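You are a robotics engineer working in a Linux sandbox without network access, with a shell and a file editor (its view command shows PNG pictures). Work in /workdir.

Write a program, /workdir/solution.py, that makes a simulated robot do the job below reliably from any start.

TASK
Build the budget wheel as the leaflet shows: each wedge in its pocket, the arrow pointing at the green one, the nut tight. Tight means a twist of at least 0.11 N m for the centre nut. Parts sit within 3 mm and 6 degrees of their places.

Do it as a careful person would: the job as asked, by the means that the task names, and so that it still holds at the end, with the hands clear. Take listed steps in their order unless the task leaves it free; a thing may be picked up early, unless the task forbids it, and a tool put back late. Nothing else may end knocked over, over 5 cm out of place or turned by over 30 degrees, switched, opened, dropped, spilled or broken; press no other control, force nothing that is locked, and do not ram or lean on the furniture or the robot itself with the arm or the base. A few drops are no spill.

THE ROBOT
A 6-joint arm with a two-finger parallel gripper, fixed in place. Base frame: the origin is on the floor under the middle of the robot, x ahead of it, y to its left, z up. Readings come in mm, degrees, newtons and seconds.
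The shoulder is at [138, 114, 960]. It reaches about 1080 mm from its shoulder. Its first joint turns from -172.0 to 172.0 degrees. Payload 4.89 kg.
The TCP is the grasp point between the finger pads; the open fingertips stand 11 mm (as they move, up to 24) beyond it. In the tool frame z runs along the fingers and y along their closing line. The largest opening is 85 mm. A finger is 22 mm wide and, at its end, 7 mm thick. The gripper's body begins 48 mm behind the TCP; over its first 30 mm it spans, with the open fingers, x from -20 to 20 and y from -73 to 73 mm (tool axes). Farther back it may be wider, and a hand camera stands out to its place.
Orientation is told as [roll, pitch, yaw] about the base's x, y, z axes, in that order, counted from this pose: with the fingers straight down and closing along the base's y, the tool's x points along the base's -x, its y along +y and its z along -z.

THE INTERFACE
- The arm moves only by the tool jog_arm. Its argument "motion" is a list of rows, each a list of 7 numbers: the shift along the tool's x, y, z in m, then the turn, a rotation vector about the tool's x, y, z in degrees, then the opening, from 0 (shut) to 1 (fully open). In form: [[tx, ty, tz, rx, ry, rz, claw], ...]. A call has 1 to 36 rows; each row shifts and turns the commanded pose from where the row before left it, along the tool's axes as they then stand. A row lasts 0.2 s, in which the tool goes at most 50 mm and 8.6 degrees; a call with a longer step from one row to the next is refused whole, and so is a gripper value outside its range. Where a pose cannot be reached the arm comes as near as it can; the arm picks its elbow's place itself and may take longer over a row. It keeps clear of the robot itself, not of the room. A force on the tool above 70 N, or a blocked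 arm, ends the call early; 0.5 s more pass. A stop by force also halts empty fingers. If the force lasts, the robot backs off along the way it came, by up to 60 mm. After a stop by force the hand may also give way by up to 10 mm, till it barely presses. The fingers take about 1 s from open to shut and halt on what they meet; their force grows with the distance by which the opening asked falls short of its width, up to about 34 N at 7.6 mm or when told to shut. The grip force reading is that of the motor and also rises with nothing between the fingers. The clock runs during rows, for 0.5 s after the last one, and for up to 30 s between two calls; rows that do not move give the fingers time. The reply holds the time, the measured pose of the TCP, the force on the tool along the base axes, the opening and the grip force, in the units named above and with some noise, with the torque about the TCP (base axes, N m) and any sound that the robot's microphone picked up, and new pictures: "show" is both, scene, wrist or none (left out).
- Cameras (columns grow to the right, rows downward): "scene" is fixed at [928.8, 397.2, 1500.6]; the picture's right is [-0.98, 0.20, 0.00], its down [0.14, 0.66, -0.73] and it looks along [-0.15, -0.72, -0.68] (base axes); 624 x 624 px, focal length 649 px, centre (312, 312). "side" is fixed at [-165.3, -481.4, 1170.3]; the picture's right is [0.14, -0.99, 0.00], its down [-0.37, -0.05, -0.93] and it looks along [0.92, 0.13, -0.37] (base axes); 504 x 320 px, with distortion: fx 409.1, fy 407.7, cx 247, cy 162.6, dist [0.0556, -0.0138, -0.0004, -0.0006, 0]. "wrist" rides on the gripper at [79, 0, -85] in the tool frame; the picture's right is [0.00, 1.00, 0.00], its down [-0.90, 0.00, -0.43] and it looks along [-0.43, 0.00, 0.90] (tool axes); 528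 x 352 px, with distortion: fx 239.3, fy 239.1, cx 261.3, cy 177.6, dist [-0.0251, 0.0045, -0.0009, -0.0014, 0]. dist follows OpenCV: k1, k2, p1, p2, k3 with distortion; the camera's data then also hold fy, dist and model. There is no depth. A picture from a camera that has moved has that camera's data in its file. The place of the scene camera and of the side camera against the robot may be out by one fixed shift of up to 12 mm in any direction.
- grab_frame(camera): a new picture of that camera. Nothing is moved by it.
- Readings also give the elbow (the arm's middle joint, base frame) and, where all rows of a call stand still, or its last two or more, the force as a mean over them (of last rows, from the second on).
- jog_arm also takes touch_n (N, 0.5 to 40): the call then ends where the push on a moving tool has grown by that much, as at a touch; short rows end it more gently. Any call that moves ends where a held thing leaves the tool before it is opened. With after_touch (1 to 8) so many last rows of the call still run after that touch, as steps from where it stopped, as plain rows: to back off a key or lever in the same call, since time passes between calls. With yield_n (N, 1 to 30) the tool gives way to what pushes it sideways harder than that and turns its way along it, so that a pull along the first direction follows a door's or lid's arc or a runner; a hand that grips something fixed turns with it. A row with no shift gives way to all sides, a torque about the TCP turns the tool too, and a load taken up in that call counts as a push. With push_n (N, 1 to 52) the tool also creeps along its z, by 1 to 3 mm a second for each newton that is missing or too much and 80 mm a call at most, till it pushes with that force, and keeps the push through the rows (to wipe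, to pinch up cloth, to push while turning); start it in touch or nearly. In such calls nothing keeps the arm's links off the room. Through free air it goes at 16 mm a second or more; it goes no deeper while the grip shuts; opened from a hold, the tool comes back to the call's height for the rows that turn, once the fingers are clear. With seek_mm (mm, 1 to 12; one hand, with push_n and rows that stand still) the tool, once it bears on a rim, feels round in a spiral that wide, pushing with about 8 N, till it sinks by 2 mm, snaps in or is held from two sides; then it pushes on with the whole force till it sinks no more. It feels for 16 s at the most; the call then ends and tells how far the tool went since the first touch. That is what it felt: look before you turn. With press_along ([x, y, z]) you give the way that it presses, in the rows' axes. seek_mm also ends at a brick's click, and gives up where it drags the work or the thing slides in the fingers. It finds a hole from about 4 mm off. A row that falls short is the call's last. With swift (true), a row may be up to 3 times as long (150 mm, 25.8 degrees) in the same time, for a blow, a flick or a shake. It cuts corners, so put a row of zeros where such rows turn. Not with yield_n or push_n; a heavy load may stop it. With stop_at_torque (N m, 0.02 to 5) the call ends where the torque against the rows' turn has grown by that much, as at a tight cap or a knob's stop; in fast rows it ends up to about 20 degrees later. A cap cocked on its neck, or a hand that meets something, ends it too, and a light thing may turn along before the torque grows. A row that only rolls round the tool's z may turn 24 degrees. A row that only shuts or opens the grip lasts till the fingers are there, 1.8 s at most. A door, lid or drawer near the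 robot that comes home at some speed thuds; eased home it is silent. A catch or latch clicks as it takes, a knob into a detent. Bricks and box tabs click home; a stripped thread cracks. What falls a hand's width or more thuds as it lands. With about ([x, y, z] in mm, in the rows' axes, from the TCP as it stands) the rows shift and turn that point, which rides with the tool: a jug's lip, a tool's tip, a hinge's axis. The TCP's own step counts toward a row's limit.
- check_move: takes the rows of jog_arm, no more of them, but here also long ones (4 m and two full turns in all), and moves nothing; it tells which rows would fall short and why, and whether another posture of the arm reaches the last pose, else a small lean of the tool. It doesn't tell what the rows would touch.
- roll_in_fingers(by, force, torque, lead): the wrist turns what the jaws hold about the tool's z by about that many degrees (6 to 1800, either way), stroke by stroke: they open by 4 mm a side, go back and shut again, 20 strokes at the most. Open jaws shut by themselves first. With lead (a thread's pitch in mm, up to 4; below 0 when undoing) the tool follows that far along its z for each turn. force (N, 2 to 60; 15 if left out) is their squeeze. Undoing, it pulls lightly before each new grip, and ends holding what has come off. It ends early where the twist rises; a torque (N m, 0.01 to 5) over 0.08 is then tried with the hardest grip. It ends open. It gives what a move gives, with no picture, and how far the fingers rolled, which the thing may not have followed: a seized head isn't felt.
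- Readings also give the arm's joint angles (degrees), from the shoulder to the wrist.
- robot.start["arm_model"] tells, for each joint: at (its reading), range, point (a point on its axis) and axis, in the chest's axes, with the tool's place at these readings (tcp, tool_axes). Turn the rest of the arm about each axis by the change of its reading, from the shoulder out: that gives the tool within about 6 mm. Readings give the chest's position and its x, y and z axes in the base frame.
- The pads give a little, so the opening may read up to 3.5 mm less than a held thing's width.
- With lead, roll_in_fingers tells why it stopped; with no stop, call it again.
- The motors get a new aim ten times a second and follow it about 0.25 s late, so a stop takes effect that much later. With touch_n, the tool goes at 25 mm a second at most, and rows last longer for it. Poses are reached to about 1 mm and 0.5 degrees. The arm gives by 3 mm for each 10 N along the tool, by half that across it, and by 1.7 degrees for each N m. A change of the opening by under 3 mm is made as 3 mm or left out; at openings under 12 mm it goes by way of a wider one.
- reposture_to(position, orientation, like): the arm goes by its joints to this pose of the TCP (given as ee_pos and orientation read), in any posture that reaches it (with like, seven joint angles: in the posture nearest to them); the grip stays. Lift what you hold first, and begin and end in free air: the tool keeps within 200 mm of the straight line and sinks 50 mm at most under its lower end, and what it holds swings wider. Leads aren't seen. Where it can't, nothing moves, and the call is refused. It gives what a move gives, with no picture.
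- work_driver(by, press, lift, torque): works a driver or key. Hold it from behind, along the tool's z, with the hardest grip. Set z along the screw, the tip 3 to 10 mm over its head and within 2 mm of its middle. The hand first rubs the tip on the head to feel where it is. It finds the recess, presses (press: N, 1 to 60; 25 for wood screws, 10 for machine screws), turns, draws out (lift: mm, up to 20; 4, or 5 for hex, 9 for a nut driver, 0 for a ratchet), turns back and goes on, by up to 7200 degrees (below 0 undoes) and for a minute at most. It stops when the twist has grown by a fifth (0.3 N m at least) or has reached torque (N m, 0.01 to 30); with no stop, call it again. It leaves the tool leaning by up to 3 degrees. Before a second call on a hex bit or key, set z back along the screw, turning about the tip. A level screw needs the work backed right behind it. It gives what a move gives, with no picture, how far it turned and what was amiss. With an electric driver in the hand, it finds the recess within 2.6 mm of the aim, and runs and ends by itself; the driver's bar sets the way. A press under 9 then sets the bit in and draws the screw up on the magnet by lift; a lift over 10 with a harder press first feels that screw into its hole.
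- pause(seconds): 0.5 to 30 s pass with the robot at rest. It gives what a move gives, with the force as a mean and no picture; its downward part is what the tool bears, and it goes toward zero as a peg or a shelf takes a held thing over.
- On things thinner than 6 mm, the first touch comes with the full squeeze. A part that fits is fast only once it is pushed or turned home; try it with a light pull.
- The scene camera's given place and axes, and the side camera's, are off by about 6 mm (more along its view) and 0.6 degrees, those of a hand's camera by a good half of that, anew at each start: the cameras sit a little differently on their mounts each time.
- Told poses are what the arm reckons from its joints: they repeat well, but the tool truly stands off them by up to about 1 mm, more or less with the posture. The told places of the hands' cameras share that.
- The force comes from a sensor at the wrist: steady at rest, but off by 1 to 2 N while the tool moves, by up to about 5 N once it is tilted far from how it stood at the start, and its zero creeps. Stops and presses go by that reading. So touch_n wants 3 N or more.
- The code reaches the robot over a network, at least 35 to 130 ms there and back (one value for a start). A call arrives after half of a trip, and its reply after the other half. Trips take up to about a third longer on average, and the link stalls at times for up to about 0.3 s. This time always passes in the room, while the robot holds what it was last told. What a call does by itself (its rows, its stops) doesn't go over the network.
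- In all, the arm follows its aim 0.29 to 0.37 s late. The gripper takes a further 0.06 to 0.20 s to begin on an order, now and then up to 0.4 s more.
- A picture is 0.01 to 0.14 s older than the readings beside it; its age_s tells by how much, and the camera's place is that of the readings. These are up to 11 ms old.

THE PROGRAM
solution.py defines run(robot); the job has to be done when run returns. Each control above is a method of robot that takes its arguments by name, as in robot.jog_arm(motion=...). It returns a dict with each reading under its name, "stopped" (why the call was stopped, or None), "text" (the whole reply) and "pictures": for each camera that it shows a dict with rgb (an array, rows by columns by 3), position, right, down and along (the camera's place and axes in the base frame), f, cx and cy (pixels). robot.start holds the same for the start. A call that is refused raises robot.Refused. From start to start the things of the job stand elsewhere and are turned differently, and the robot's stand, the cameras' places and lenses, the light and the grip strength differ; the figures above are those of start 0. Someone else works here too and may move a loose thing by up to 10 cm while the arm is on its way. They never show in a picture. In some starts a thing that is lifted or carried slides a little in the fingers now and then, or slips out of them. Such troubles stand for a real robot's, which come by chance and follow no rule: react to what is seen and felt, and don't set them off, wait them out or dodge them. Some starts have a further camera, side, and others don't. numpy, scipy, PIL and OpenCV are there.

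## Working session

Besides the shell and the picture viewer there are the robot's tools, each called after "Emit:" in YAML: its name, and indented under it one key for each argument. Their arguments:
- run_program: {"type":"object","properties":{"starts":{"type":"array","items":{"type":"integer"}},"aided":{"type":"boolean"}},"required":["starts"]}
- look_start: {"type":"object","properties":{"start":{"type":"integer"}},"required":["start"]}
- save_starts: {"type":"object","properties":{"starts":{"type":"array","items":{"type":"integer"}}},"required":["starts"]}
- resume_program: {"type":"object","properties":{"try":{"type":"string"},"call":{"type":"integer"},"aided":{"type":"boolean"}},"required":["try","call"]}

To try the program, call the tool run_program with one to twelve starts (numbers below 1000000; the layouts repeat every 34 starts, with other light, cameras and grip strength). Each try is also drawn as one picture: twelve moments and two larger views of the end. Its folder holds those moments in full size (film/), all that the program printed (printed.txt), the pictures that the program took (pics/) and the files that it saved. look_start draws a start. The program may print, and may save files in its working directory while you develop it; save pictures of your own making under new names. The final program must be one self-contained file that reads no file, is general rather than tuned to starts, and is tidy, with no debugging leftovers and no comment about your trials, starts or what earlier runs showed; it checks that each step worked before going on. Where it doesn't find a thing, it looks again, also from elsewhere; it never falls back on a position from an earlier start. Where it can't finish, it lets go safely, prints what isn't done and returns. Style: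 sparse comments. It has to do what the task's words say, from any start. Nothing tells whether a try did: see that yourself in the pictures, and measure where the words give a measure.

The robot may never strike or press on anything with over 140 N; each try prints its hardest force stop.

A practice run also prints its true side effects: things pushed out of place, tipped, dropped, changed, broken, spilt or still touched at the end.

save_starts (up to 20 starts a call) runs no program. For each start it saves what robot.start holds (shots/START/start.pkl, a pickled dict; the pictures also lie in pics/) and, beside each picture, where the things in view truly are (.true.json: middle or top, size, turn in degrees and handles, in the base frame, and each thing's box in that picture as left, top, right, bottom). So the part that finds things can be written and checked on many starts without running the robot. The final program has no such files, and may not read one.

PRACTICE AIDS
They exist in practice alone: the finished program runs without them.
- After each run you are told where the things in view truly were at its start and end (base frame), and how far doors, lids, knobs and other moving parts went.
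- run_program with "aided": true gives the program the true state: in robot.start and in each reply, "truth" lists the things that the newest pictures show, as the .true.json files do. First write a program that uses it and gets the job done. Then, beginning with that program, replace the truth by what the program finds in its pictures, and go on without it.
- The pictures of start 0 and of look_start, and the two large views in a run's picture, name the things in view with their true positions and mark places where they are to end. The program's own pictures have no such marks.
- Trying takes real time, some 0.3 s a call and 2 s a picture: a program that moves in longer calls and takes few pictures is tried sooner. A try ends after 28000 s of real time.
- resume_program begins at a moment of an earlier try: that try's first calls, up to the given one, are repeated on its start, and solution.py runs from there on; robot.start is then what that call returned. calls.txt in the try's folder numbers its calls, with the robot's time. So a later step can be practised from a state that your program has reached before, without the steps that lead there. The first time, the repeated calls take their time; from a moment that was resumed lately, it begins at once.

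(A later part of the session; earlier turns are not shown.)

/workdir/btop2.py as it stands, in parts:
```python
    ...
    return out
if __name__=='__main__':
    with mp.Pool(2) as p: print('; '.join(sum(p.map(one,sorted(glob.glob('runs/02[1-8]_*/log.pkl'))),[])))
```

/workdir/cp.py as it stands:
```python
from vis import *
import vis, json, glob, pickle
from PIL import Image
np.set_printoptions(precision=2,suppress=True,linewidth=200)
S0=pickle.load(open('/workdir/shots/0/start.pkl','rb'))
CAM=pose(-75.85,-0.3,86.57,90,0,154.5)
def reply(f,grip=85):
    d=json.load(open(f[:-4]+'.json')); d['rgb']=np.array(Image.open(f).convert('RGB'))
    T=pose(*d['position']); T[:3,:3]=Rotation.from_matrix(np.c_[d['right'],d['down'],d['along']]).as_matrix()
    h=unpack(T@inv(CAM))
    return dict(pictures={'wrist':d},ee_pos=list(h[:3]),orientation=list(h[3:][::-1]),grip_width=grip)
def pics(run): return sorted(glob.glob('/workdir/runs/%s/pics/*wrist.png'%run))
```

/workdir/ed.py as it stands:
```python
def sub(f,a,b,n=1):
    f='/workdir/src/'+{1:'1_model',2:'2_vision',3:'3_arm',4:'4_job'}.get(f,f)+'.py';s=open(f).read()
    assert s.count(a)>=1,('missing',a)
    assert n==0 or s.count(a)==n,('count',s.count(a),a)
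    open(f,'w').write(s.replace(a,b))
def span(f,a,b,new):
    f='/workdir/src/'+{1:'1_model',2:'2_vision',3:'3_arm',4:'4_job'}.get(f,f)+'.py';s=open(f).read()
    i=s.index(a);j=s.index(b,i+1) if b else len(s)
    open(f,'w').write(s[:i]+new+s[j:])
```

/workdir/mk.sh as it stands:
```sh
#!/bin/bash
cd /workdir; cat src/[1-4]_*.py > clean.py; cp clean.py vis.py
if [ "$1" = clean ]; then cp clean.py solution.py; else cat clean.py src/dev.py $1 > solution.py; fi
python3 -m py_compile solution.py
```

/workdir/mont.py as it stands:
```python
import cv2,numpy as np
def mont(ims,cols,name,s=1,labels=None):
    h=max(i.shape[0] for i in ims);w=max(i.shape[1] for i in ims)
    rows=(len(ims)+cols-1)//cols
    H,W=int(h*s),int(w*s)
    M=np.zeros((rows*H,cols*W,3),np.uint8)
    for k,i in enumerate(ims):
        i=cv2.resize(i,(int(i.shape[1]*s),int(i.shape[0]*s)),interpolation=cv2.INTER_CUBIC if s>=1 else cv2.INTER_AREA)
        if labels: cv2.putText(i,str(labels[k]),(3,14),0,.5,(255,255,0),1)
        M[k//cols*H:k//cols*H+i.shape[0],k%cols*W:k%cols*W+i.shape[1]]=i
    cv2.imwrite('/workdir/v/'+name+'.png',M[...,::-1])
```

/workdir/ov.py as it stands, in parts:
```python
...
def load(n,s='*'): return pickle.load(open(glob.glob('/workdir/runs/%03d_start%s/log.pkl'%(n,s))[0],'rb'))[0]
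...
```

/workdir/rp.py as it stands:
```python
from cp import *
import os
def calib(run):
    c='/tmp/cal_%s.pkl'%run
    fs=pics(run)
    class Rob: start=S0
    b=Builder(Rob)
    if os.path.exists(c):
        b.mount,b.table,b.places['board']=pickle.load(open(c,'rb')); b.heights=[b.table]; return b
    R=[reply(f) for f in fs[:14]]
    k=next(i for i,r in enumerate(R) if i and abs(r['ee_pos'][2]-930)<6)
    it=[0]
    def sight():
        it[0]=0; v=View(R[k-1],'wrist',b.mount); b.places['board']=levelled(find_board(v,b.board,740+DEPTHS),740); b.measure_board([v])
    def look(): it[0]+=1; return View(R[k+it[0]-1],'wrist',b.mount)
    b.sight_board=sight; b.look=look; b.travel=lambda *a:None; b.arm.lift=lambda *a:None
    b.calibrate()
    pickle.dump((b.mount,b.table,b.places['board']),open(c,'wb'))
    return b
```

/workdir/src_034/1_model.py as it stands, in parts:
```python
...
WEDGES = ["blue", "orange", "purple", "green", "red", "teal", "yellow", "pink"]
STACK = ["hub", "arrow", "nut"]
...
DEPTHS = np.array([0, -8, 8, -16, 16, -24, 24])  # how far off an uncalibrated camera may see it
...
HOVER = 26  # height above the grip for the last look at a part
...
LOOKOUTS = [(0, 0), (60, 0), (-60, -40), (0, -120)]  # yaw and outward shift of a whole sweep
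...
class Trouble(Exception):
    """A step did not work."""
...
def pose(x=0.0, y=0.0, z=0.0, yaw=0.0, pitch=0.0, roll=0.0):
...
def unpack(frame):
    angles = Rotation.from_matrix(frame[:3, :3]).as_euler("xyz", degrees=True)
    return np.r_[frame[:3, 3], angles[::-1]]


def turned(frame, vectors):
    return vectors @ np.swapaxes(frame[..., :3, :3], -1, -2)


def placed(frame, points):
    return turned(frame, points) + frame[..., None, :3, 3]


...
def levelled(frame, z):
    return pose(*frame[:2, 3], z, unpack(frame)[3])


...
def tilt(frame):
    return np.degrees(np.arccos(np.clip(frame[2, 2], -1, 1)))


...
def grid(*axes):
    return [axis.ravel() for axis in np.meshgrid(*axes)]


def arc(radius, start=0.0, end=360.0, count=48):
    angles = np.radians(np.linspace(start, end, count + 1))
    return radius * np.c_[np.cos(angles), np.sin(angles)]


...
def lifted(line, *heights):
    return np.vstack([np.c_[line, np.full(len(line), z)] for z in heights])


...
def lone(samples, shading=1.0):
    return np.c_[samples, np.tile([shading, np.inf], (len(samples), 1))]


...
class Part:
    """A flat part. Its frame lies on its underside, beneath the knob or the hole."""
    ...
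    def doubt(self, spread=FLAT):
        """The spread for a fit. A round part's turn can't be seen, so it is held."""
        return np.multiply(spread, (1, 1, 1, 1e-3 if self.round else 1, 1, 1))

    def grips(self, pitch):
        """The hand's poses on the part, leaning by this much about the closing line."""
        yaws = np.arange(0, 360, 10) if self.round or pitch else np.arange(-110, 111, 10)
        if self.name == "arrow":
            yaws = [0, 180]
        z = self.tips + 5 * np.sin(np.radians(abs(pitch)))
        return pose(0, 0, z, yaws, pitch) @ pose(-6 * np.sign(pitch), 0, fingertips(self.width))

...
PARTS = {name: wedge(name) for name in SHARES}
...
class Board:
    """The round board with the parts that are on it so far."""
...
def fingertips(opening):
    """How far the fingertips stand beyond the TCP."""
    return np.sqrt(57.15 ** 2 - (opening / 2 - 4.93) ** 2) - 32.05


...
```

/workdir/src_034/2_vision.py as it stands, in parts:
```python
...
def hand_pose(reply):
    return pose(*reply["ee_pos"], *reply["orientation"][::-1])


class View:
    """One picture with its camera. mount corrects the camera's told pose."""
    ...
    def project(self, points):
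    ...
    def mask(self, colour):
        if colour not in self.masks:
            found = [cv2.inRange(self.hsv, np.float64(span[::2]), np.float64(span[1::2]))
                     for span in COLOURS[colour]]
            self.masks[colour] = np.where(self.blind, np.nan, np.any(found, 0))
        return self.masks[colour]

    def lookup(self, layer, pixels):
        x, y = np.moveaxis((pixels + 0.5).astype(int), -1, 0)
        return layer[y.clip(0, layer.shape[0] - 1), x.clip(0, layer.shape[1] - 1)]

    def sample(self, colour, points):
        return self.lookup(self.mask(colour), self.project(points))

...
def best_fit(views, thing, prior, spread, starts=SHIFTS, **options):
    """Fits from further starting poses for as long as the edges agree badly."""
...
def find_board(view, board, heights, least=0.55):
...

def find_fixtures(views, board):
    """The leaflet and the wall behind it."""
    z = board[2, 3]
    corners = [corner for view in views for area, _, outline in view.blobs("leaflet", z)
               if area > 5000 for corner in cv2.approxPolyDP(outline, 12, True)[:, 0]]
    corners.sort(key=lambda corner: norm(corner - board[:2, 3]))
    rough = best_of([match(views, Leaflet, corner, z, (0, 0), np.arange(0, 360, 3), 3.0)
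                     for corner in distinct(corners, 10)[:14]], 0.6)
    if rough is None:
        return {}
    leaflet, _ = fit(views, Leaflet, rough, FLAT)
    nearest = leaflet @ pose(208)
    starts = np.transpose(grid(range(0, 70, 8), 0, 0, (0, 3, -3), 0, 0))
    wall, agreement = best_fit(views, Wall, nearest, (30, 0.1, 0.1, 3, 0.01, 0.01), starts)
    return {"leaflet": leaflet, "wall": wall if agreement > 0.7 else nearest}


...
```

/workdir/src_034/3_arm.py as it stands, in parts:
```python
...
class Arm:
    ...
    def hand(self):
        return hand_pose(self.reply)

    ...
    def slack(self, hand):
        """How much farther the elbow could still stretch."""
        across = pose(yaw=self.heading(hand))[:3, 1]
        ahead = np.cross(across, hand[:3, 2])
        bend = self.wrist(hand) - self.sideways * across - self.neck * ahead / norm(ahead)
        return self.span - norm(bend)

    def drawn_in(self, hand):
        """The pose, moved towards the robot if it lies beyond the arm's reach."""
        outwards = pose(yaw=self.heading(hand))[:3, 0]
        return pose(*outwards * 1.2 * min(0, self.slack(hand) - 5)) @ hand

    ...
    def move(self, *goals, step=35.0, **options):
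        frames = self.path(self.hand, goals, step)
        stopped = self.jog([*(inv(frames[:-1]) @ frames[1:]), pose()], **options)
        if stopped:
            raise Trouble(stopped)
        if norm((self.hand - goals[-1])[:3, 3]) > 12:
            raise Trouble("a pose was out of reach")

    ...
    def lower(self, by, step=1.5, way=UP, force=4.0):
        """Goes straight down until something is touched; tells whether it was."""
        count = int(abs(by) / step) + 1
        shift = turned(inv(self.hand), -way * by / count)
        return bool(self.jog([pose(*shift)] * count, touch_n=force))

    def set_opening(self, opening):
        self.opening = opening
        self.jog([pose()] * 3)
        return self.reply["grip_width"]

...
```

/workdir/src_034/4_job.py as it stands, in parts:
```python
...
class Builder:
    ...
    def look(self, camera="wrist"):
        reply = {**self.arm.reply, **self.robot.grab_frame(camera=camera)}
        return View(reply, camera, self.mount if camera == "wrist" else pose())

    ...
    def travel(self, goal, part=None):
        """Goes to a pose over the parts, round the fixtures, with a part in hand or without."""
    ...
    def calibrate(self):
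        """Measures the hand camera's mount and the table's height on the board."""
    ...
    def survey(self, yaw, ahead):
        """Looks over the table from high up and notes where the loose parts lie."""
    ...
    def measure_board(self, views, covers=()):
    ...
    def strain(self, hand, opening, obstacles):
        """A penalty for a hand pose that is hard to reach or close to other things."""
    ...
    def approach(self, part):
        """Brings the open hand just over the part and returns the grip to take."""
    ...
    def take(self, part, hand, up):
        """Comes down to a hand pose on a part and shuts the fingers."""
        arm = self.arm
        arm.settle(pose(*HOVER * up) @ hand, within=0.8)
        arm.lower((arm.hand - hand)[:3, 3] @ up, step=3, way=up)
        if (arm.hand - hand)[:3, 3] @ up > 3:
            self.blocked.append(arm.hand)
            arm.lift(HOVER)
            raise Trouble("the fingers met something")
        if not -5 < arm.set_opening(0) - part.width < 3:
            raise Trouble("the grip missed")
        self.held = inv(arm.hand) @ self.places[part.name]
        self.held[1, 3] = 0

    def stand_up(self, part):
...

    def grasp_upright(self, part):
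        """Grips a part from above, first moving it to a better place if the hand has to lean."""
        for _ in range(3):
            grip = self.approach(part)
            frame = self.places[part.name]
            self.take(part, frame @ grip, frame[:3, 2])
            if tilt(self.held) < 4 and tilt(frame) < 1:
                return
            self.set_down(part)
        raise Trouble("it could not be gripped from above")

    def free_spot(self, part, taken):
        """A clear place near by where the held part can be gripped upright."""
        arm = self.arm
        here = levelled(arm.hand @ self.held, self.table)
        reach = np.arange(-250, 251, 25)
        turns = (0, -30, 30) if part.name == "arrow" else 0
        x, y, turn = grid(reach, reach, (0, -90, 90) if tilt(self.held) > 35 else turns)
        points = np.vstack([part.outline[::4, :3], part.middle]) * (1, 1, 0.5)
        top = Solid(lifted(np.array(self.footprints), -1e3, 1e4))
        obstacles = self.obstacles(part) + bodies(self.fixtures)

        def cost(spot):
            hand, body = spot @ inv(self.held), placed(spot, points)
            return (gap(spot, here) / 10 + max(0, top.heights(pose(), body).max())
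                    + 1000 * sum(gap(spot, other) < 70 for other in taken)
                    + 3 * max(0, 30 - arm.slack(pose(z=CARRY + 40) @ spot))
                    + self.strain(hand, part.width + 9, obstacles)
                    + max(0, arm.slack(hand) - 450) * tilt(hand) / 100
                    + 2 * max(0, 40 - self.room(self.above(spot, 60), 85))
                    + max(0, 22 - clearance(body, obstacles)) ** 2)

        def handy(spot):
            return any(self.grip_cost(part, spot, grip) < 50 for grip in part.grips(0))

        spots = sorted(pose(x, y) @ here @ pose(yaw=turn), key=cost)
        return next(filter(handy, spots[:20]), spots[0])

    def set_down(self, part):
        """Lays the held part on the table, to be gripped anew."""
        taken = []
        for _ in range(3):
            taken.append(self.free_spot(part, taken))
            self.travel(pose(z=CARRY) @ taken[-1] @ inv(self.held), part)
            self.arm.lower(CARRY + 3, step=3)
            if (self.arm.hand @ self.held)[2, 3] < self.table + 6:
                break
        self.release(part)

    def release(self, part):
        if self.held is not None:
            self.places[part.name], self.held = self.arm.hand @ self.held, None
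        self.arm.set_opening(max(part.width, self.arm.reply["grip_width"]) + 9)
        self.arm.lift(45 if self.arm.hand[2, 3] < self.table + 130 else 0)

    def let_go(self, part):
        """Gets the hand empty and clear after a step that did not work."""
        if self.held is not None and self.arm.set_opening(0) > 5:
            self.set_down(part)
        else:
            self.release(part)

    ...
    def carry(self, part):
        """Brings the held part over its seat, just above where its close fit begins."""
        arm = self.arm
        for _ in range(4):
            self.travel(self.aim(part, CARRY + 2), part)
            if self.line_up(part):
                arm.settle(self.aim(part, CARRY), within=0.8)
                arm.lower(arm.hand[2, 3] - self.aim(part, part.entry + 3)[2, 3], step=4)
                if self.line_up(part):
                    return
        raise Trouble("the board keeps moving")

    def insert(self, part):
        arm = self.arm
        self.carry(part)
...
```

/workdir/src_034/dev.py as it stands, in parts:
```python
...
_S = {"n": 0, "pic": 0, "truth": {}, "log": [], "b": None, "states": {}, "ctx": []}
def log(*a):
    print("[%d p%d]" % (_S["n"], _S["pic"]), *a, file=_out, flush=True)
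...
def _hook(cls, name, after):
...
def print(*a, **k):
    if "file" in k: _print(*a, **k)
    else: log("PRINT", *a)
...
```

View /workdir/v/a.png

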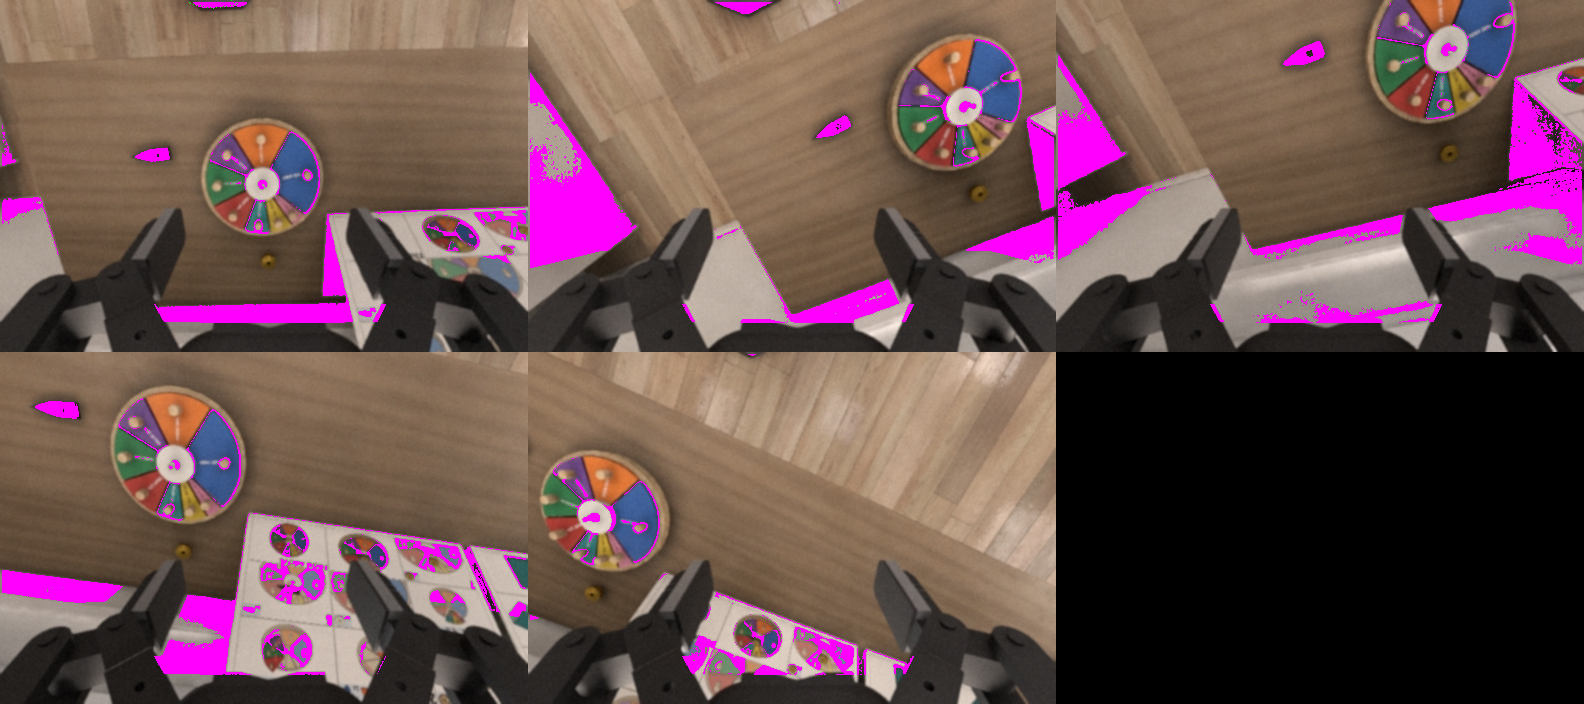

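```bash
cd /workdir && ./py - <<'EOF'
from rp import *
from mont import mont
fs=pics('034_start512844')[:14]
for f in fs:
    r=reply(f); g=find_board(View(r,'wrist',pose()),Board(),740+DEPTHS)
    print(f[-13:-10],np.round(r['ee_pos']),None if g is None else unpack(g)[[0,1,3]].round())
run='034_start60331'; b=calib(run); b.board.parts={n:PARTS[n].seat for n in WEDGES}
gs=pics(run)[-4:]
for f in gs:
    r=reply(f,30 if f in gs[:2] else 80); b.measure_board([View(r,'wrist',b.mount)]); print(f[-13:-10],np.round(r['ee_pos']),unpack(b.places['board'])[[0,1,3]])
sel=fs[:4]+gs[1:3]
mont([np.array(Image.open(x).convert('RGB')) for x in sel],3,'a',1,[x[-13:-10] for x in sel])
EOF
```

```text
000 [609. -43. 997.] [ 580. -313. -138.]
004 [ 532. -298. 1050.] [ 580. -317. -138.]
007 [ 580. -316.  929.] [ 580. -316. -138.]
009 [ 579. -317.  860.] [ 576. -319. -138.]
012 [ 576. -319.  860.] [ 577. -312. -138.]
014 [ 576. -312.  849.] [ 617. -365. -135.]
017 [ 641. -389.  835.] [ 616. -364. -136.]
019 [ 592. -340.  840.] [ 617. -366. -135.]
023 [ 588. -338. 1050.] [ 616. -365. -135.]
025 [ 616. -364.  930.] [ 616. -365. -135.]
028 [ 616. -365.  860.] [ 613. -368. -135.]
031 [ 613. -368.  861.] [ 613. -360. -136.]
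033 [ 613. -361.  850.] [ 617. -365. -135.]
036 [ 641. -389.  835.] [ 616. -364. -136.]
372 [ 672. -318.  846.] [ 671.93 -318.12 -135.54]
374 [ 672. -318.  835.] [ 672.22 -318.25 -135.55]
396 [ 671. -318.  865.] [ 671.25 -317.57 -139.25]
398 [ 671. -318.  865.] [ 671.25 -317.48 -139.26]
```

View /workdir/v/a.png

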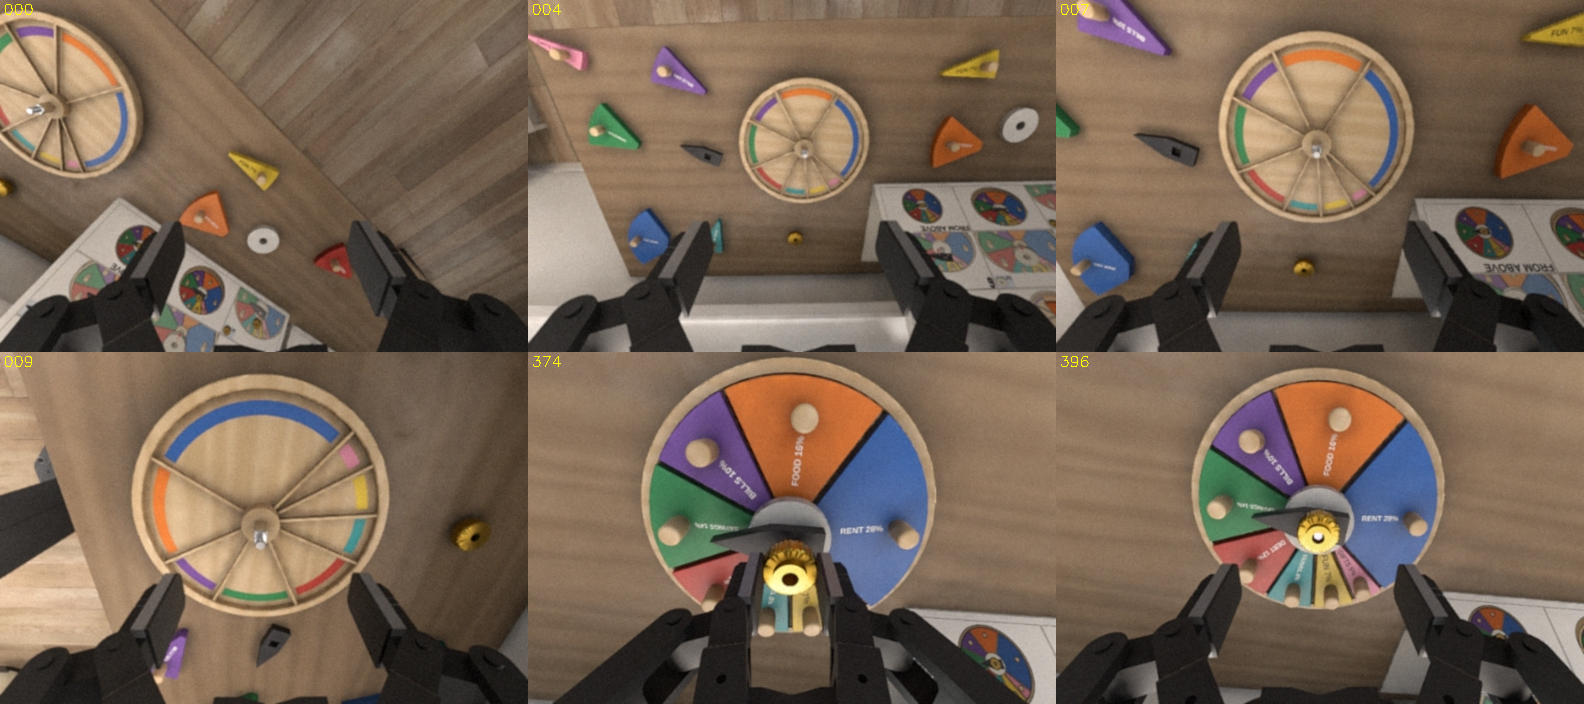

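```bash
cd /workdir && ./py - <<'EOF'
from rp import *
from mont import mont
sel=pics('034_start60331')[-14:-1]
sel=[f for f in sel if reply(f)['ee_pos'][2]<900]+pics('020_start60331')[-4:-1]
mont([np.array(Image.open(x).convert('RGB'))[150:270,200:330] for x in sel],5,'a',2.4,[x[-13:-10] for x in sel])
EOF
```

```text
(no output)
```

View /workdir/v/a.png

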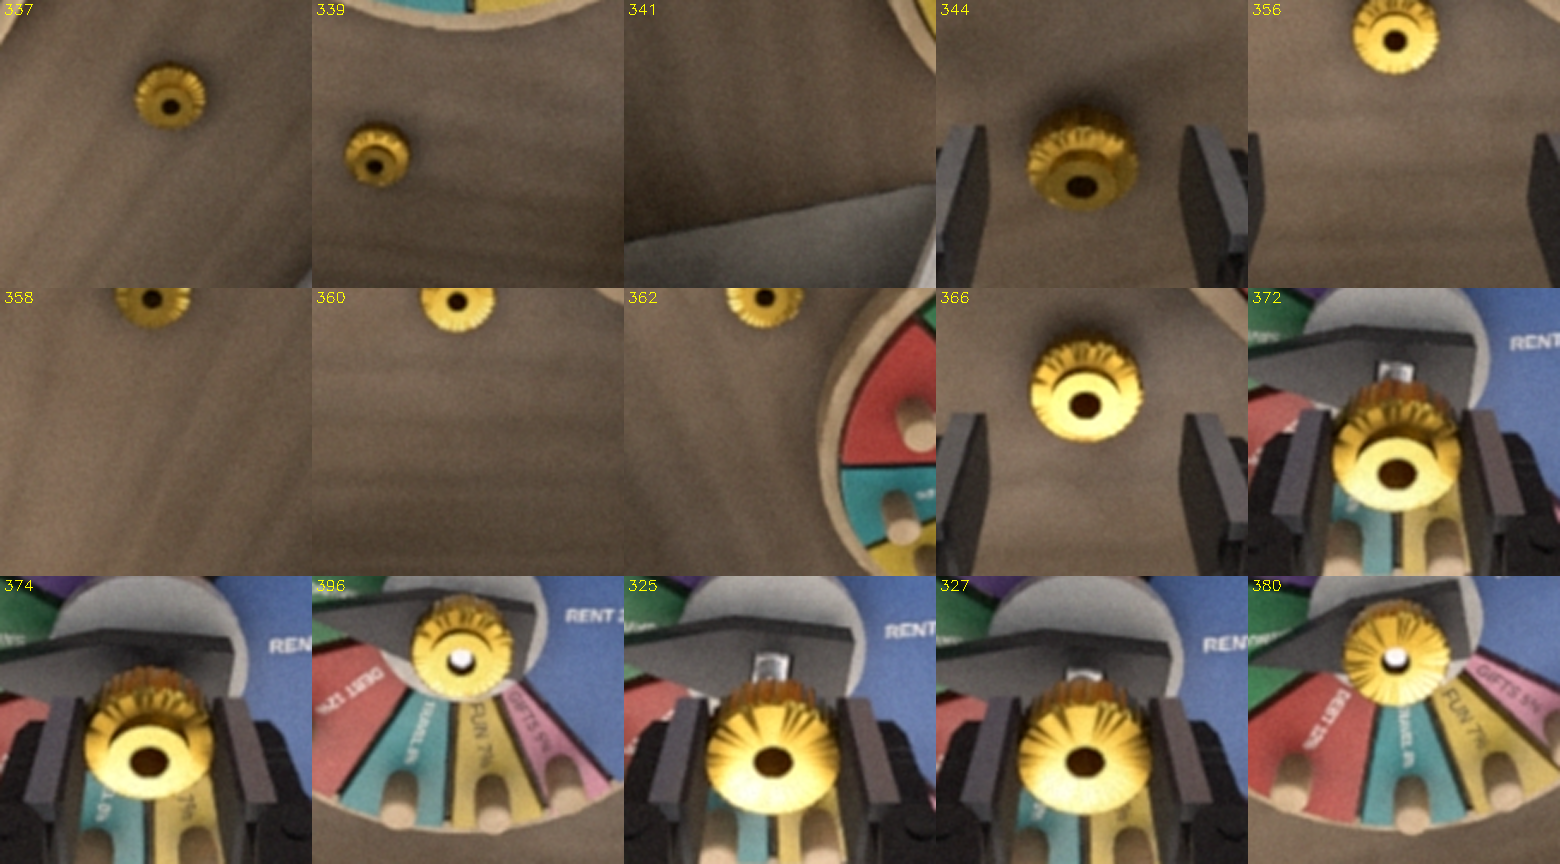

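```bash
cd /workdir && cat runs/02[079]_*/printed.txt runs/03[04]_*/printed.txt | sort | uniq -c | sort -rn | head -20; ./py - <<'EOF'
from rp import *
from mont import mont
ims=[];lab=[]
for d in sorted(glob.glob('runs/02[079]_*')+glob.glob('runs/03[04]_*')):
    t=open(d+'/printed.txt').read()
    k=[n for n in STACK if n+': it slipped' in t]
    if k:
        ims.append(np.array(Image.open(pics(d[5:])[-2]).convert('RGB'))[130:230,205:325]); lab.append(d[5:8]+' '+d[14:]+' '+','.join(k))
mont(ims,6,'a',2.1,lab)
EOF
```

```text
     55 The wheel is built and its nut is tight.
      7 nut: it is not where it was gripped
      6 pink: it was not found face up
      6 hub: it slipped out of the fingers
      5 nut: it slipped out of the fingers
      5 blue: it slipped out of the fingers
      4 teal: it slipped out of the fingers
      3 green: it slipped out of the fingers
      2 pink: it slipped out of the fingers
      1 yellow: it slipped out of the fingers
      1 red: it slipped out of the fingers
      1 purple: it slipped out of the fingers
      1 orange: it slipped out of the fingers
      1 nut: it did not get tight
      1 arrow: it would not go in
      1 arrow: it slipped out of the fingers
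      1 Stopped: the hand camera could not be calibrated
      1 Stopped: pink could not be fitted
      1 Stopped: nut could not be fitted
      1 Not fitted: pink, hub, arrow, nut
```

View /workdir/v/a.png

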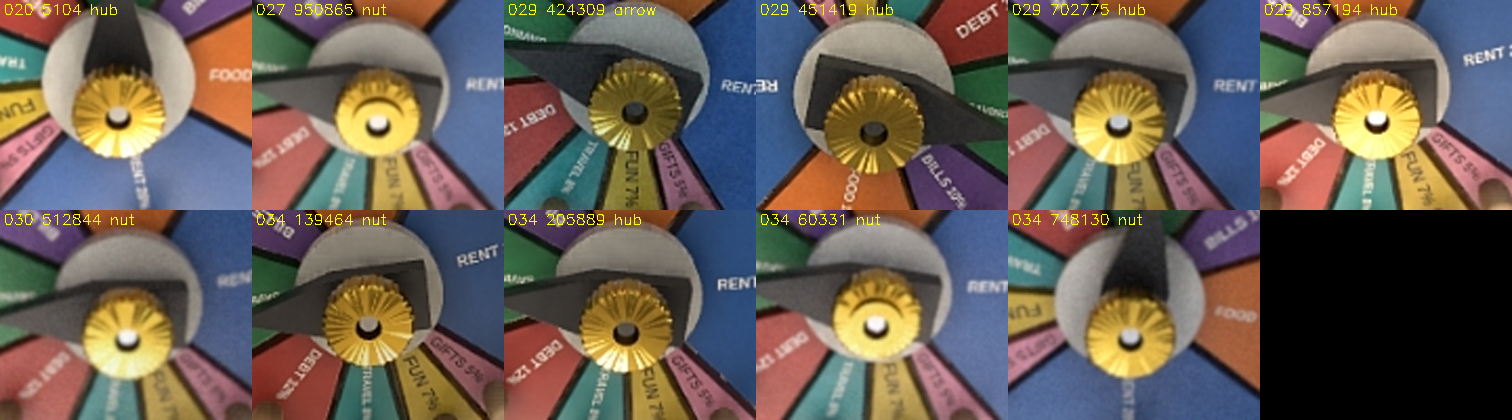

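```bash
cd /workdir && ./py - <<'EOF'
from rp import *
from mont import mont
best=[]
for run in ('034_start60331','034_start391208','034_start28457'):
    for f in pics(run):
        v=View(reply(f),'wrist',pose()); best.append((np.nansum(v.mask('leaflet')),f))
best.sort(reverse=True)
mont([np.ascontiguousarray(np.array(Image.open(f).convert('RGB'))[::-1,::-1]) for s,f in best[:4:2]],2,'b',1.5)
EOF
```

```text
(no output)
```

View /workdir/v/b.png

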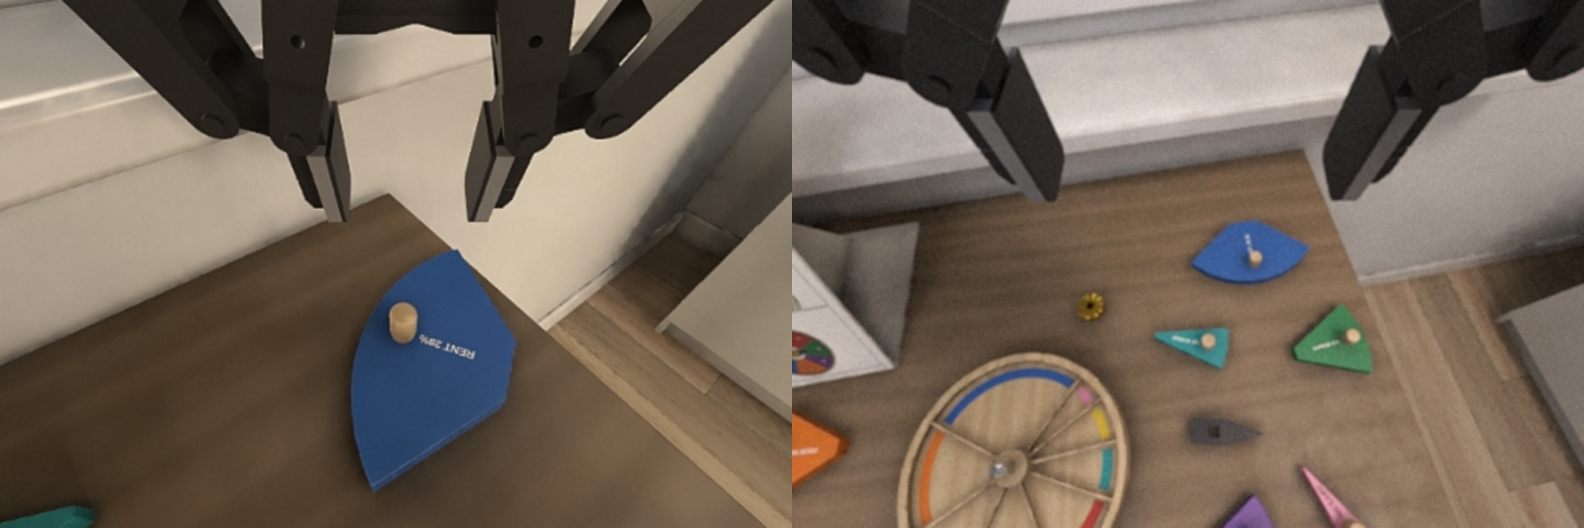

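```bash
cd /workdir && cat sab.py; ./py - <<'EOF'
from rp import *
from mont import mont
ims=[]
for run,ns in (('034_start60331',[344,366,372]),('027_start950865',[376]),('020_start60331',[325]),('029_start287482',[345])):
    b=calib(run); fs={int(f[-13:-10]):f for f in pics(run)}
    for n in ns:
        r=reply(fs[n]); held=r['ee_pos'][2]>830
        v=View(reply(fs[n],29 if held else 44),'wrist',b.mount)
        hole=Part('nut',arc(14.35),16,30,4,pose(),0,arc(4.2)); hole.edges=lambda v,f:lone(hole.details)
        f0=v.hand@inv(hole.grips(0)[0]) if held else levelled(v.hand,b.table)
        f,a=best_fit([v],hole,f0,hole.doubt((3,3,.1,1,.05,.05)))
        im=cv2.resize((255*(v.image.clip(0,255)/255)**.7).astype(np.uint8),None,fx=7,fy=7,interpolation=cv2.INTER_CUBIC)
        up='60331' in run and '020' in run or '287482' in run
        for rad,z,c in ([(14.35,16,0),(14.35,4,1),(9,0,2)] if up else [(9,16,0),(9,12,2),(14.35,12,1),(14.35,0,2)]):
            for u in v.project(placed(f,lifted(arc(rad,count=30),z))): cv2.circle(im,tuple(np.int32((u+.5)*7)),1,[(255,0,0),(0,0,255),(0,255,255)][c],-1)
        c=np.int32(v.project(placed(f,np.array([[0,0,10.]])))[0]*7)
        ims.append(im[c[1]-250:c[1]+250,c[0]-250:c[0]+250])
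mont(ims,3,'a')
EOF
```

```text
_rng = np.random.default_rng()
_dropped = set()
_travel = Builder.travel
def _t(self, goal, part=None):
    if part and part.name not in _dropped and "insert:" + part.name in _S["ctx"]:
        _dropped.add(part.name)
        fr = self.arm.path(self.arm.hand, [goal], 28)
        k = int(_rng.integers(max(1, len(fr) // 4), len(fr)))
        self.arm.move(fr[k]); self.arm.opening = part.width + 12
        self.arm.jog([pose()] * 2)
        log("NOTE sabotage", part.name, k, len(fr))
        raise Trouble("sabotage")
    return _travel(self, goal, part)
Builder.travel = _t
_fp = Builder.fit_part
class _Skip(Exception): pass
_loc = Builder.locate
def _l(self, part):
    _S["tries"] += 1
    if _S["tries"] > 7: raise _Skip()
    return _loc(self, part)
Builder.locate = _l
_sv = Builder.survey
def _s(self, *a):
    if _S["ctx"]:
        _S["tries"] += 3
        if _S["tries"] > 7: raise _Skip()
    return _sv(self, *a)
Builder.survey = _s
def _f(self, part):
    _S["tries"] = 0
    try: _fp(self, part)
    except _Skip: log("NOTE skipped", part.name, _S["truth"].get(_N.get(part.name, part.name + " wedge")))
Builder.fit_part = _f
Builder.empty_pockets = (lambda f: lambda s: [] if f(s) else [])(Builder.empty_pockets)
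```

View /workdir/v/a.png

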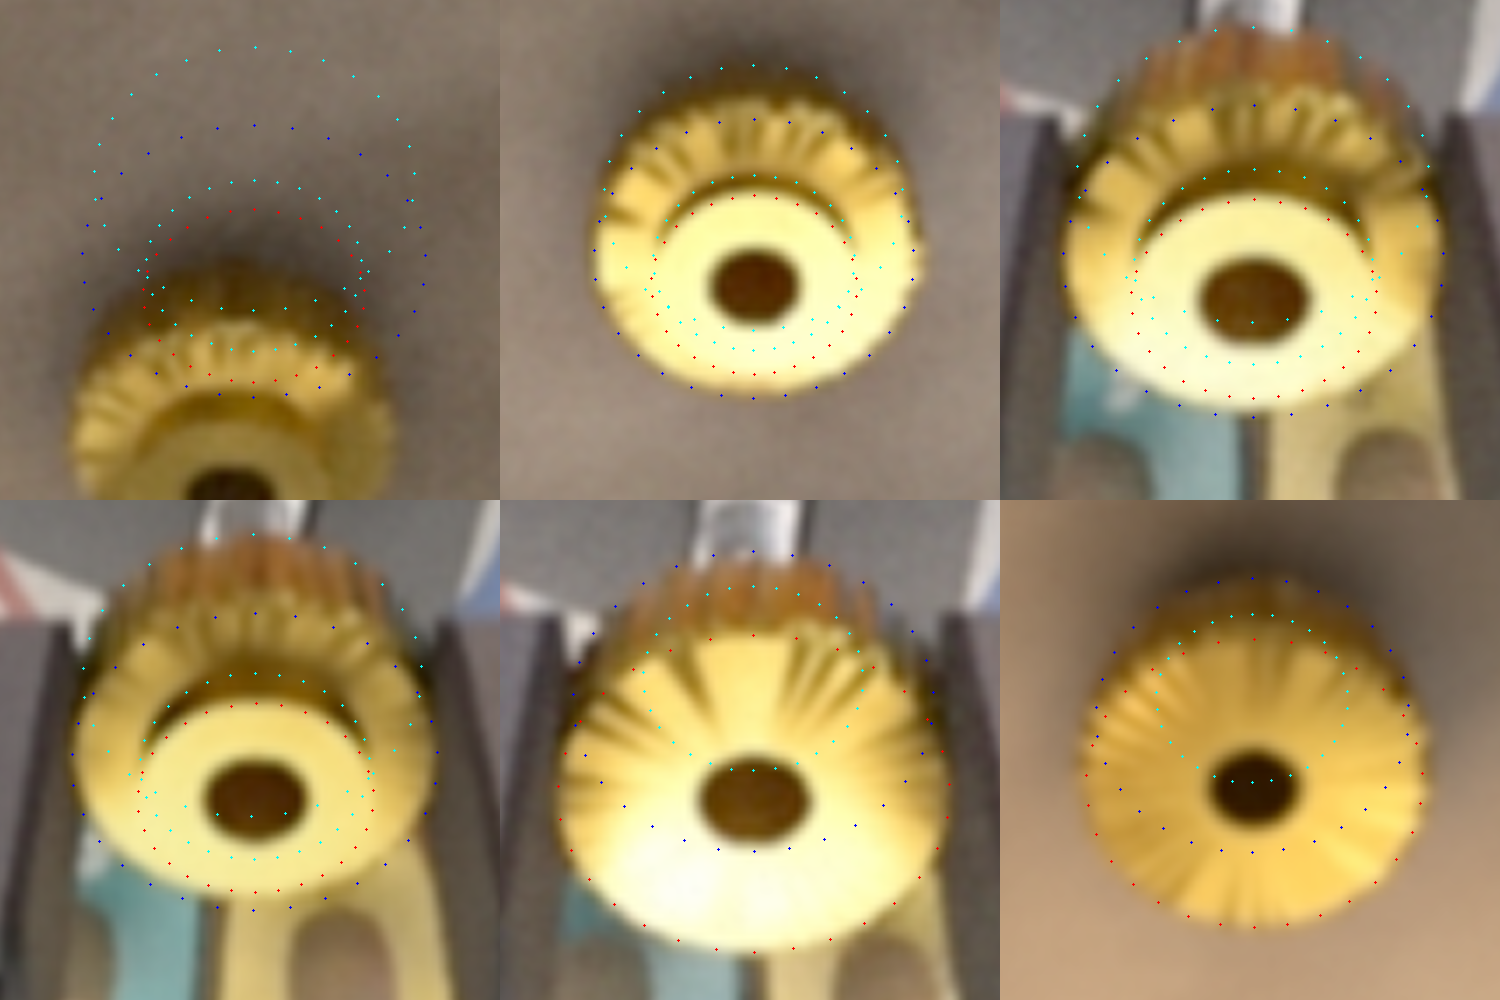

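```bash
cd /workdir && cat > bcollar.py <<'EOF'
from rp import *
import multiprocessing as mp
def dip(view,frame):
    rings = [lifted(arc(radius, 135, 225), 16) for radius in np.arange(5.5, 16, 0.5)]
    pixels = view.project(placed(frame, np.array(rings)))
    light = view.lookup(view.hsv[..., 2], pixels).mean(1)
    return min(light[6:-6] / np.minimum(light[:-12], light[12:]))
def one(run):
    try: b=calib(run)
    except Exception as e: return ''
    fs=pics(run); out=[]; part=PARTS['nut']
    for f in fs[-7:]:
        r=reply(f,29); z=r['ee_pos'][2]
        if not (830<z<852 or 792<z<798) or abs(r['orientation'][1])>4: continue
        v=View(reply(f,29 if z>830 else 44),'wrist',b.mount)
        e=v.hand@inv(part.grips(0)[0]) if z>830 else levelled(v.hand,b.table)
        if np.nanmean(v.sample('nut',placed(e,lifted(arc(9,count=12),16))))<.3: continue
        g,a=best_fit([v],part,e,part.doubt((2,2,.3,1,.1,.1)))
        out.append(('h' if z>830 else 'c')+'%.2f'%dip(v,g))
    return run[9:]+' '+' '.join(out)
if __name__=='__main__':
    runs=[d.split('/')[-1] for d in sorted(glob.glob('runs/02[079]_*')+glob.glob('runs/03[04]_*')) if '955099' not in d]
    with mp.Pool(2) as p: print('; '.join(p.map(one,runs)))
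EOF
./py bcollar.py 2>&1 | tail -1; ./py -c "
import pickle; print(pickle.load(open('shots/0/start.pkl','rb'))['arm_model']['range'])"
```

```text
11236 c1.06 h1.11 h1.11; 20417 c0.97 h0.91 h0.91; 31562 c1.05 h1.10 h1.10; 3400 c1.14 h1.20 h1.19; 45879 c1.07 h1.07 h1.06; 5104 c0.94 h1.11 h1.07; 60331 c1.09 h1.08 h1.10; ; 77148 c1.06 h1.13 h1.14; 9023 c0.93 h1.08 h1.09; 103979 c1.05 h1.09 h1.08; 182156 c1.06 h1.13 h1.13; 243166 ; 256620 c1.09 h1.07 h1.08; 279794 c1.00 h1.03 h1.03; 323603 c1.17 h1.26 h1.27; 535893 c1.05 h1.13 h1.14; 597611 c1.00 h1.17 h1.16; 789919 c0.97 h1.13 h1.14; 790465 c1.05 h1.13 h1.14; 950865 c0.59 h0.61 h0.59; 107942 c1.13 h1.17 h1.17; 243166 c0.96 h1.14 h1.12; 249333 c1.10 h1.09 h1.10; 286759 c1.00 h1.13 h1.12; 287482 c0.96 h1.05 c1.06 h1.08; 335366 c0.97 h1.03 h1.03; 342049 c1.22 h1.16 h1.15; 424309 c0.92 h0.89 h0.89; 451419 c0.97 h0.92 h0.91; 702775 c0.98 h1.16 h1.16; 857194 c1.03 h1.05 h1.05 h1.05; 963896 c1.02 h1.08 h1.07; 118903 c0.95 h1.04 h1.04; 157083 c1.00 h1.06 h1.06; 268450 c0.99 h1.00 h1.01; 287482 c1.04 h1.05 h1.03; 330168 c1.04 h1.18 h1.17; 481726 c0.93 h1.05 h1.03; 512844 ; 640271 c0.96 h1.12 h1.13; 73519 c1.18 h1.19 h1.18; 799116 c1.14 h1.09 h1.08; 826594 c1.08 h1.13 h1.13; 905337 c1.11 h1.14 h1.13; 139464 c0.98 h1.02 h1.02; 205889 c0.91 h0.95 h0.95; 28457 c0.97 h0.99 h0.94; 391208 c0.93 h0.92 h0.91; 481726 c0.94 h1.04 h1.03; ; 556021 c0.97 h1.07 h1.06; 60331 c0.57 h0.60 h0.59; 664013 c1.00 h0.99 h0.98; 748130 c1.02 h1.19 h1.18; 872945 c1.12 h1.15 h1.14; 913572 c1.05 h1.11 h1.11
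[[-170.0, 170.0], [-95.0, 112.0], [0.0, 0.0], [2.0, 164.0], [-66.0, 273.0], [-170.0, 170.0], [-175.0, 175.0]]
```

```bash
cd /workdir && ./py - <<'EOF'
from ed import *
sub(2,'''def find_fixtures(views, board):''','''def collar_up(view, nut):
    """Whether the held nut is upside down: its collar's wall then shows as a dark crescent."""
    rings = np.array([lifted(arc(radius, 135, 225), 16) for radius in np.arange(5.5, 16, 0.5)])
    pixels = view.project(nut[:3, 3] + turned(view.hand, rings))
    light = view.lookup(view.hsv[..., 2], pixels).mean(1)
    return min(light[6:-6] / np.minimum(light[:-12], light[12:])) < 0.8


def find_fixtures(views, board):''')
sub(4,'''        for _ in range(3):
            grip = self.approach(part)
            frame = self.places[part.name]
            self.take(part, frame @ grip, frame[:3, 2])
            if tilt(self.held) < 4 and tilt(frame) < 1:
                return
            self.set_down(part)
''','''        for _ in range(4):
            grip = self.approach(part)
            frame = self.places[part.name]
            self.take(part, frame @ grip, frame[:3, 2])
            if tilt(self.held) > 4 or tilt(frame) > 1:
                self.set_down(part)
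            elif part.thread and collar_up(self.look(), self.arm.hand @ self.held):
                self.turn_over(part)
            else:
                return
''')
sub(4,'''        if not -5 < arm.set_opening(0) - part.width < 3:
            raise Trouble("the grip missed")
        self.held = inv(arm.hand) @ self.places[part.name]
        self.held[1, 3] = 0
''','''        self.shut_on(part)
        self.held = inv(arm.hand) @ self.places[part.name]
        self.held[1, 3] = 0

    def shut_on(self, part):
        if not -5 < self.arm.set_opening(0) - part.width < 3:
            raise Trouble("the grip missed")
''')
sub(4,'''    def grasp_upright(self, part):''','''    def turn_over(self, part):
        """Turns the held nut over by two quarter turns; in between it stands on its rim."""
        arm = self.arm
        self.set_down(part, leans=(55, -35))
        lies = levelled(arm.hand, self.table) @ pose(z=(16, 14.6, 0), pitch=(180, 90, 0))
        grips = pose(z=(12, 7.5), pitch=(-125, -35)) @ pose((-8, 2), 0, fingertips(part.width))
        arm.move(pose(z=HOVER) @ lies[0] @ grips[0])
        for start, end in zip(lies[:2] @ grips, lies[1:] @ grips):
            arm.move(pose(z=2) @ start, step=5, touch_n=12)
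            arm.lower(arm.hand[2, 3] - start[2, 3])
            self.shut_on(part)
            arm.move(pose(z=HOVER) @ start, pose(z=HOVER) @ end, step=10)
            arm.lower(HOVER + 3, step=3)
            arm.set_opening(part.width + 9)
        self.release(part)

    def grasp_upright(self, part):''')
sub(4,'''    def free_spot(self, part, taken):
        """A clear place near by where the held part can be gripped upright."""''','''    def free_spot(self, part, taken, leans):
        """A clear place near by for the held part, with room to grip it and to lean the hand."""''')
sub(4,'''        turns = (0, -30, 30) if part.name == "arrow" else 0
        x, y, turn = grid(reach, reach, (0, -90, 90) if tilt(self.held) > 35 else turns)
''','''        turns = (0, -30, 30) if part.name == "arrow" else 0
        x, y, turn = grid(reach, reach, (0, -90, 90) if tilt(self.held) > 35 or any(leans) else turns)
''')
sub(4,'''            hand, body = spot @ inv(self.held), placed(spot, points)
''','''            hands, body = spot @ inv(self.held) @ pose(pitch=leans), placed(spot, points)
''')
sub(4,'''                    + self.strain(hand, part.width + 9, obstacles)
                    + max(0, arm.slack(hand) - 450) * tilt(hand) / 100
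''','''                    + sum(self.strain(hand, part.width + 9, obstacles) for hand in hands)
                    + sum(max(0, arm.slack(hand) - 450) * tilt(hand) / 100 for hand in hands)
''')
sub(4,'def set_down(self, part):','def set_down(self, part, leans=(0,)):')
sub(4,'self.free_spot(part, taken))','self.free_spot(part, taken, leans))')
EOF
cat > sab3.py <<'EOF'

_rng = np.random.default_rng()
_cu = collar_up
def collar_up(view, nut):
    r = _cu(view, nut); log("NOTE collar", r, _S["truth"]["centre nut"]["tilt"]); return r
_hook(Builder, "turn_over", lambda s, r, n, p: ("NOTE", _S["truth"]["centre nut"]))
_hook(Builder, "shut_on", lambda s, r, n, p: (s.arm.reply["grip_width"], unpack(s.arm.hand), s.arm.reply["ft_force"]))
def _main(robot):
    b = Builder(robot); b.calibrate(); b.survey(*LOOKOUTS[0])
    part = PARTS["nut"]
    lf = b.fixtures["leaflet"]
    for y in (100, 300):
        b.travel(b.arm.drawn_in(lf @ pose(-45, y, 230, 0, -25))); b.look()
    b.grasp_upright(part)
    for k in range(2):
        try:
            b.turn_over(part)
            b.grasp_upright(part)
        except Trouble as t:
            b.let_go(part); b.grasp_upright(part)
    b.set_down(part)
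EOF
./mk.sh sab3.py
```

```text
(no output)
```

Emit:
run_program:
  starts: [424309,205889]
  aided: true

```text
start 424309: the program ran to its end; ended at 277 s after 113 calls; force stops 0; side effects: none; picture: runs/035_start424309/film.png
truly, at the start (base frame, mm): round budget board middle [663.0, -256.0, 772.0], turned -145.0 degrees; blue wedge middle [596.0, -664.0, 757.0], turned -141.0 degrees; orange wedge middle [827.0, -135.0, 757.0], turned 37.0 degrees; purple wedge middle [494.0, -382.0, 757.0], turned -139.0 degrees; green wedge middle [410.0, -549.0, 757.0], turned 110.0 degrees; red wedge middle [888.0, -27.0, 757.0], turned 64.0 degrees; teal wedge middle [728.0, -426.0, 757.0], turned 44.0 degrees; yellow wedge middle [758.0, -59.0, 757.0], turned 53.0 degrees; pink wedge middle [385.0, -433.0, 757.0], turned 35.0 degrees; hub disc middle [831.0, 51.0, 745.0], turned 56.0 degrees; pointer arrow middle [530.0, -518.0, 745.0], turned 18.0 degrees; centre nut middle [808.0, -475.0, 748.0], turned -57.0 degrees
truly, at the end (base frame, mm): round budget board middle [663.0, -256.0, 772.0], turned -145.0 degrees; blue wedge middle [596.0, -664.0, 757.0], turned -141.0 degrees; orange wedge middle [827.0, -135.0, 757.0], turned 37.0 degrees; purple wedge middle [494.0, -382.0, 757.0], turned -139.0 degrees; green wedge middle [410.0, -549.0, 757.0], turned 110.0 degrees; red wedge middle [888.0, -27.0, 757.0], turned 64.0 degrees; teal wedge middle [728.0, -426.0, 757.0], turned 44.0 degrees; yellow wedge middle [758.0, -59.0, 757.0], turned 53.0 degrees; pink wedge middle [385.0, -433.0, 757.0], turned 35.0 degrees; hub disc middle [831.0, 51.0, 745.0], turned 56.0 degrees; pointer arrow middle [530.0, -518.0, 745.0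], turned 18.0 degrees; centre nut middle [681.0, -499.0, 748.0], turned -97.0 degrees
truly, parts that move: third window handle turns from 0 (shut) to 90 (open) degrees: 0 at the start, 0 to 0 on the way, 0 at the end

start 205889: the program ran to its end; ended at 315 s after 121 calls; force stops 0; side effects: none; picture: runs/035_start205889/film.png
truly, at the start (base frame, mm): round budget board middle [604.0, -319.0, 772.0], turned -139.0 degrees; blue wedge middle [518.0, -693.0, 757.0], turned -150.0 degrees; orange wedge middle [764.0, -168.0, 757.0], turned 61.0 degrees; purple wedge middle [430.0, -409.0, 757.0], turned -48.0 degrees; green wedge middle [375.0, -536.0, 757.0], turned -76.0 degrees; red wedge middle [847.0, -21.0, 757.0], turned 60.0 degrees; teal wedge middle [569.0, -535.0, 757.0], turned 112.0 degrees; yellow wedge middle [688.0, -81.0, 757.0], turned -106.0 degrees; pink wedge middle [273.0, -478.0, 757.0], turned -113.0 degrees; hub disc middle [958.0, -68.0, 745.0], turned -73.0 degrees; pointer arrow middle [506.0, -463.0, 745.0], turned -141.0 degrees; centre nut middle [665.0, -473.0, 748.0], turned -6.0 degrees
truly, at the end (base frame, mm): round budget board middle [604.0, -319.0, 772.0], turned -139.0 degrees; blue wedge middle [518.0, -693.0, 757.0], turned -150.0 degrees; orange wedge middle [764.0, -168.0, 757.0], turned 61.0 degrees; purple wedge middle [430.0, -409.0, 757.0], turned -48.0 degrees; green wedge middle [375.0, -536.0, 757.0], turned -76.0 degrees; red wedge middle [847.0, -21.0, 757.0], turned 60.0 degrees; teal wedge middle [569.0, -535.0, 757.0], turned 112.0 degrees; yellow wedge middle [688.0, -81.0, 757.0], turned -106.0 degrees; pink wedge middle [273.0, -478.0, 757.0], turned -113.0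 degrees; hub disc middle [958.0, -68.0, 745.0], turned -73.0 degrees; pointer arrow middle [506.0, -463.0, 745.0], turned -141.0 degrees; centre nut middle [696.0, -396.0, 755.0], turned 97.0 degrees; wheel leaflet middle [996.0, -246.0, 873.0], turned -135.0 degrees
CRASH
```

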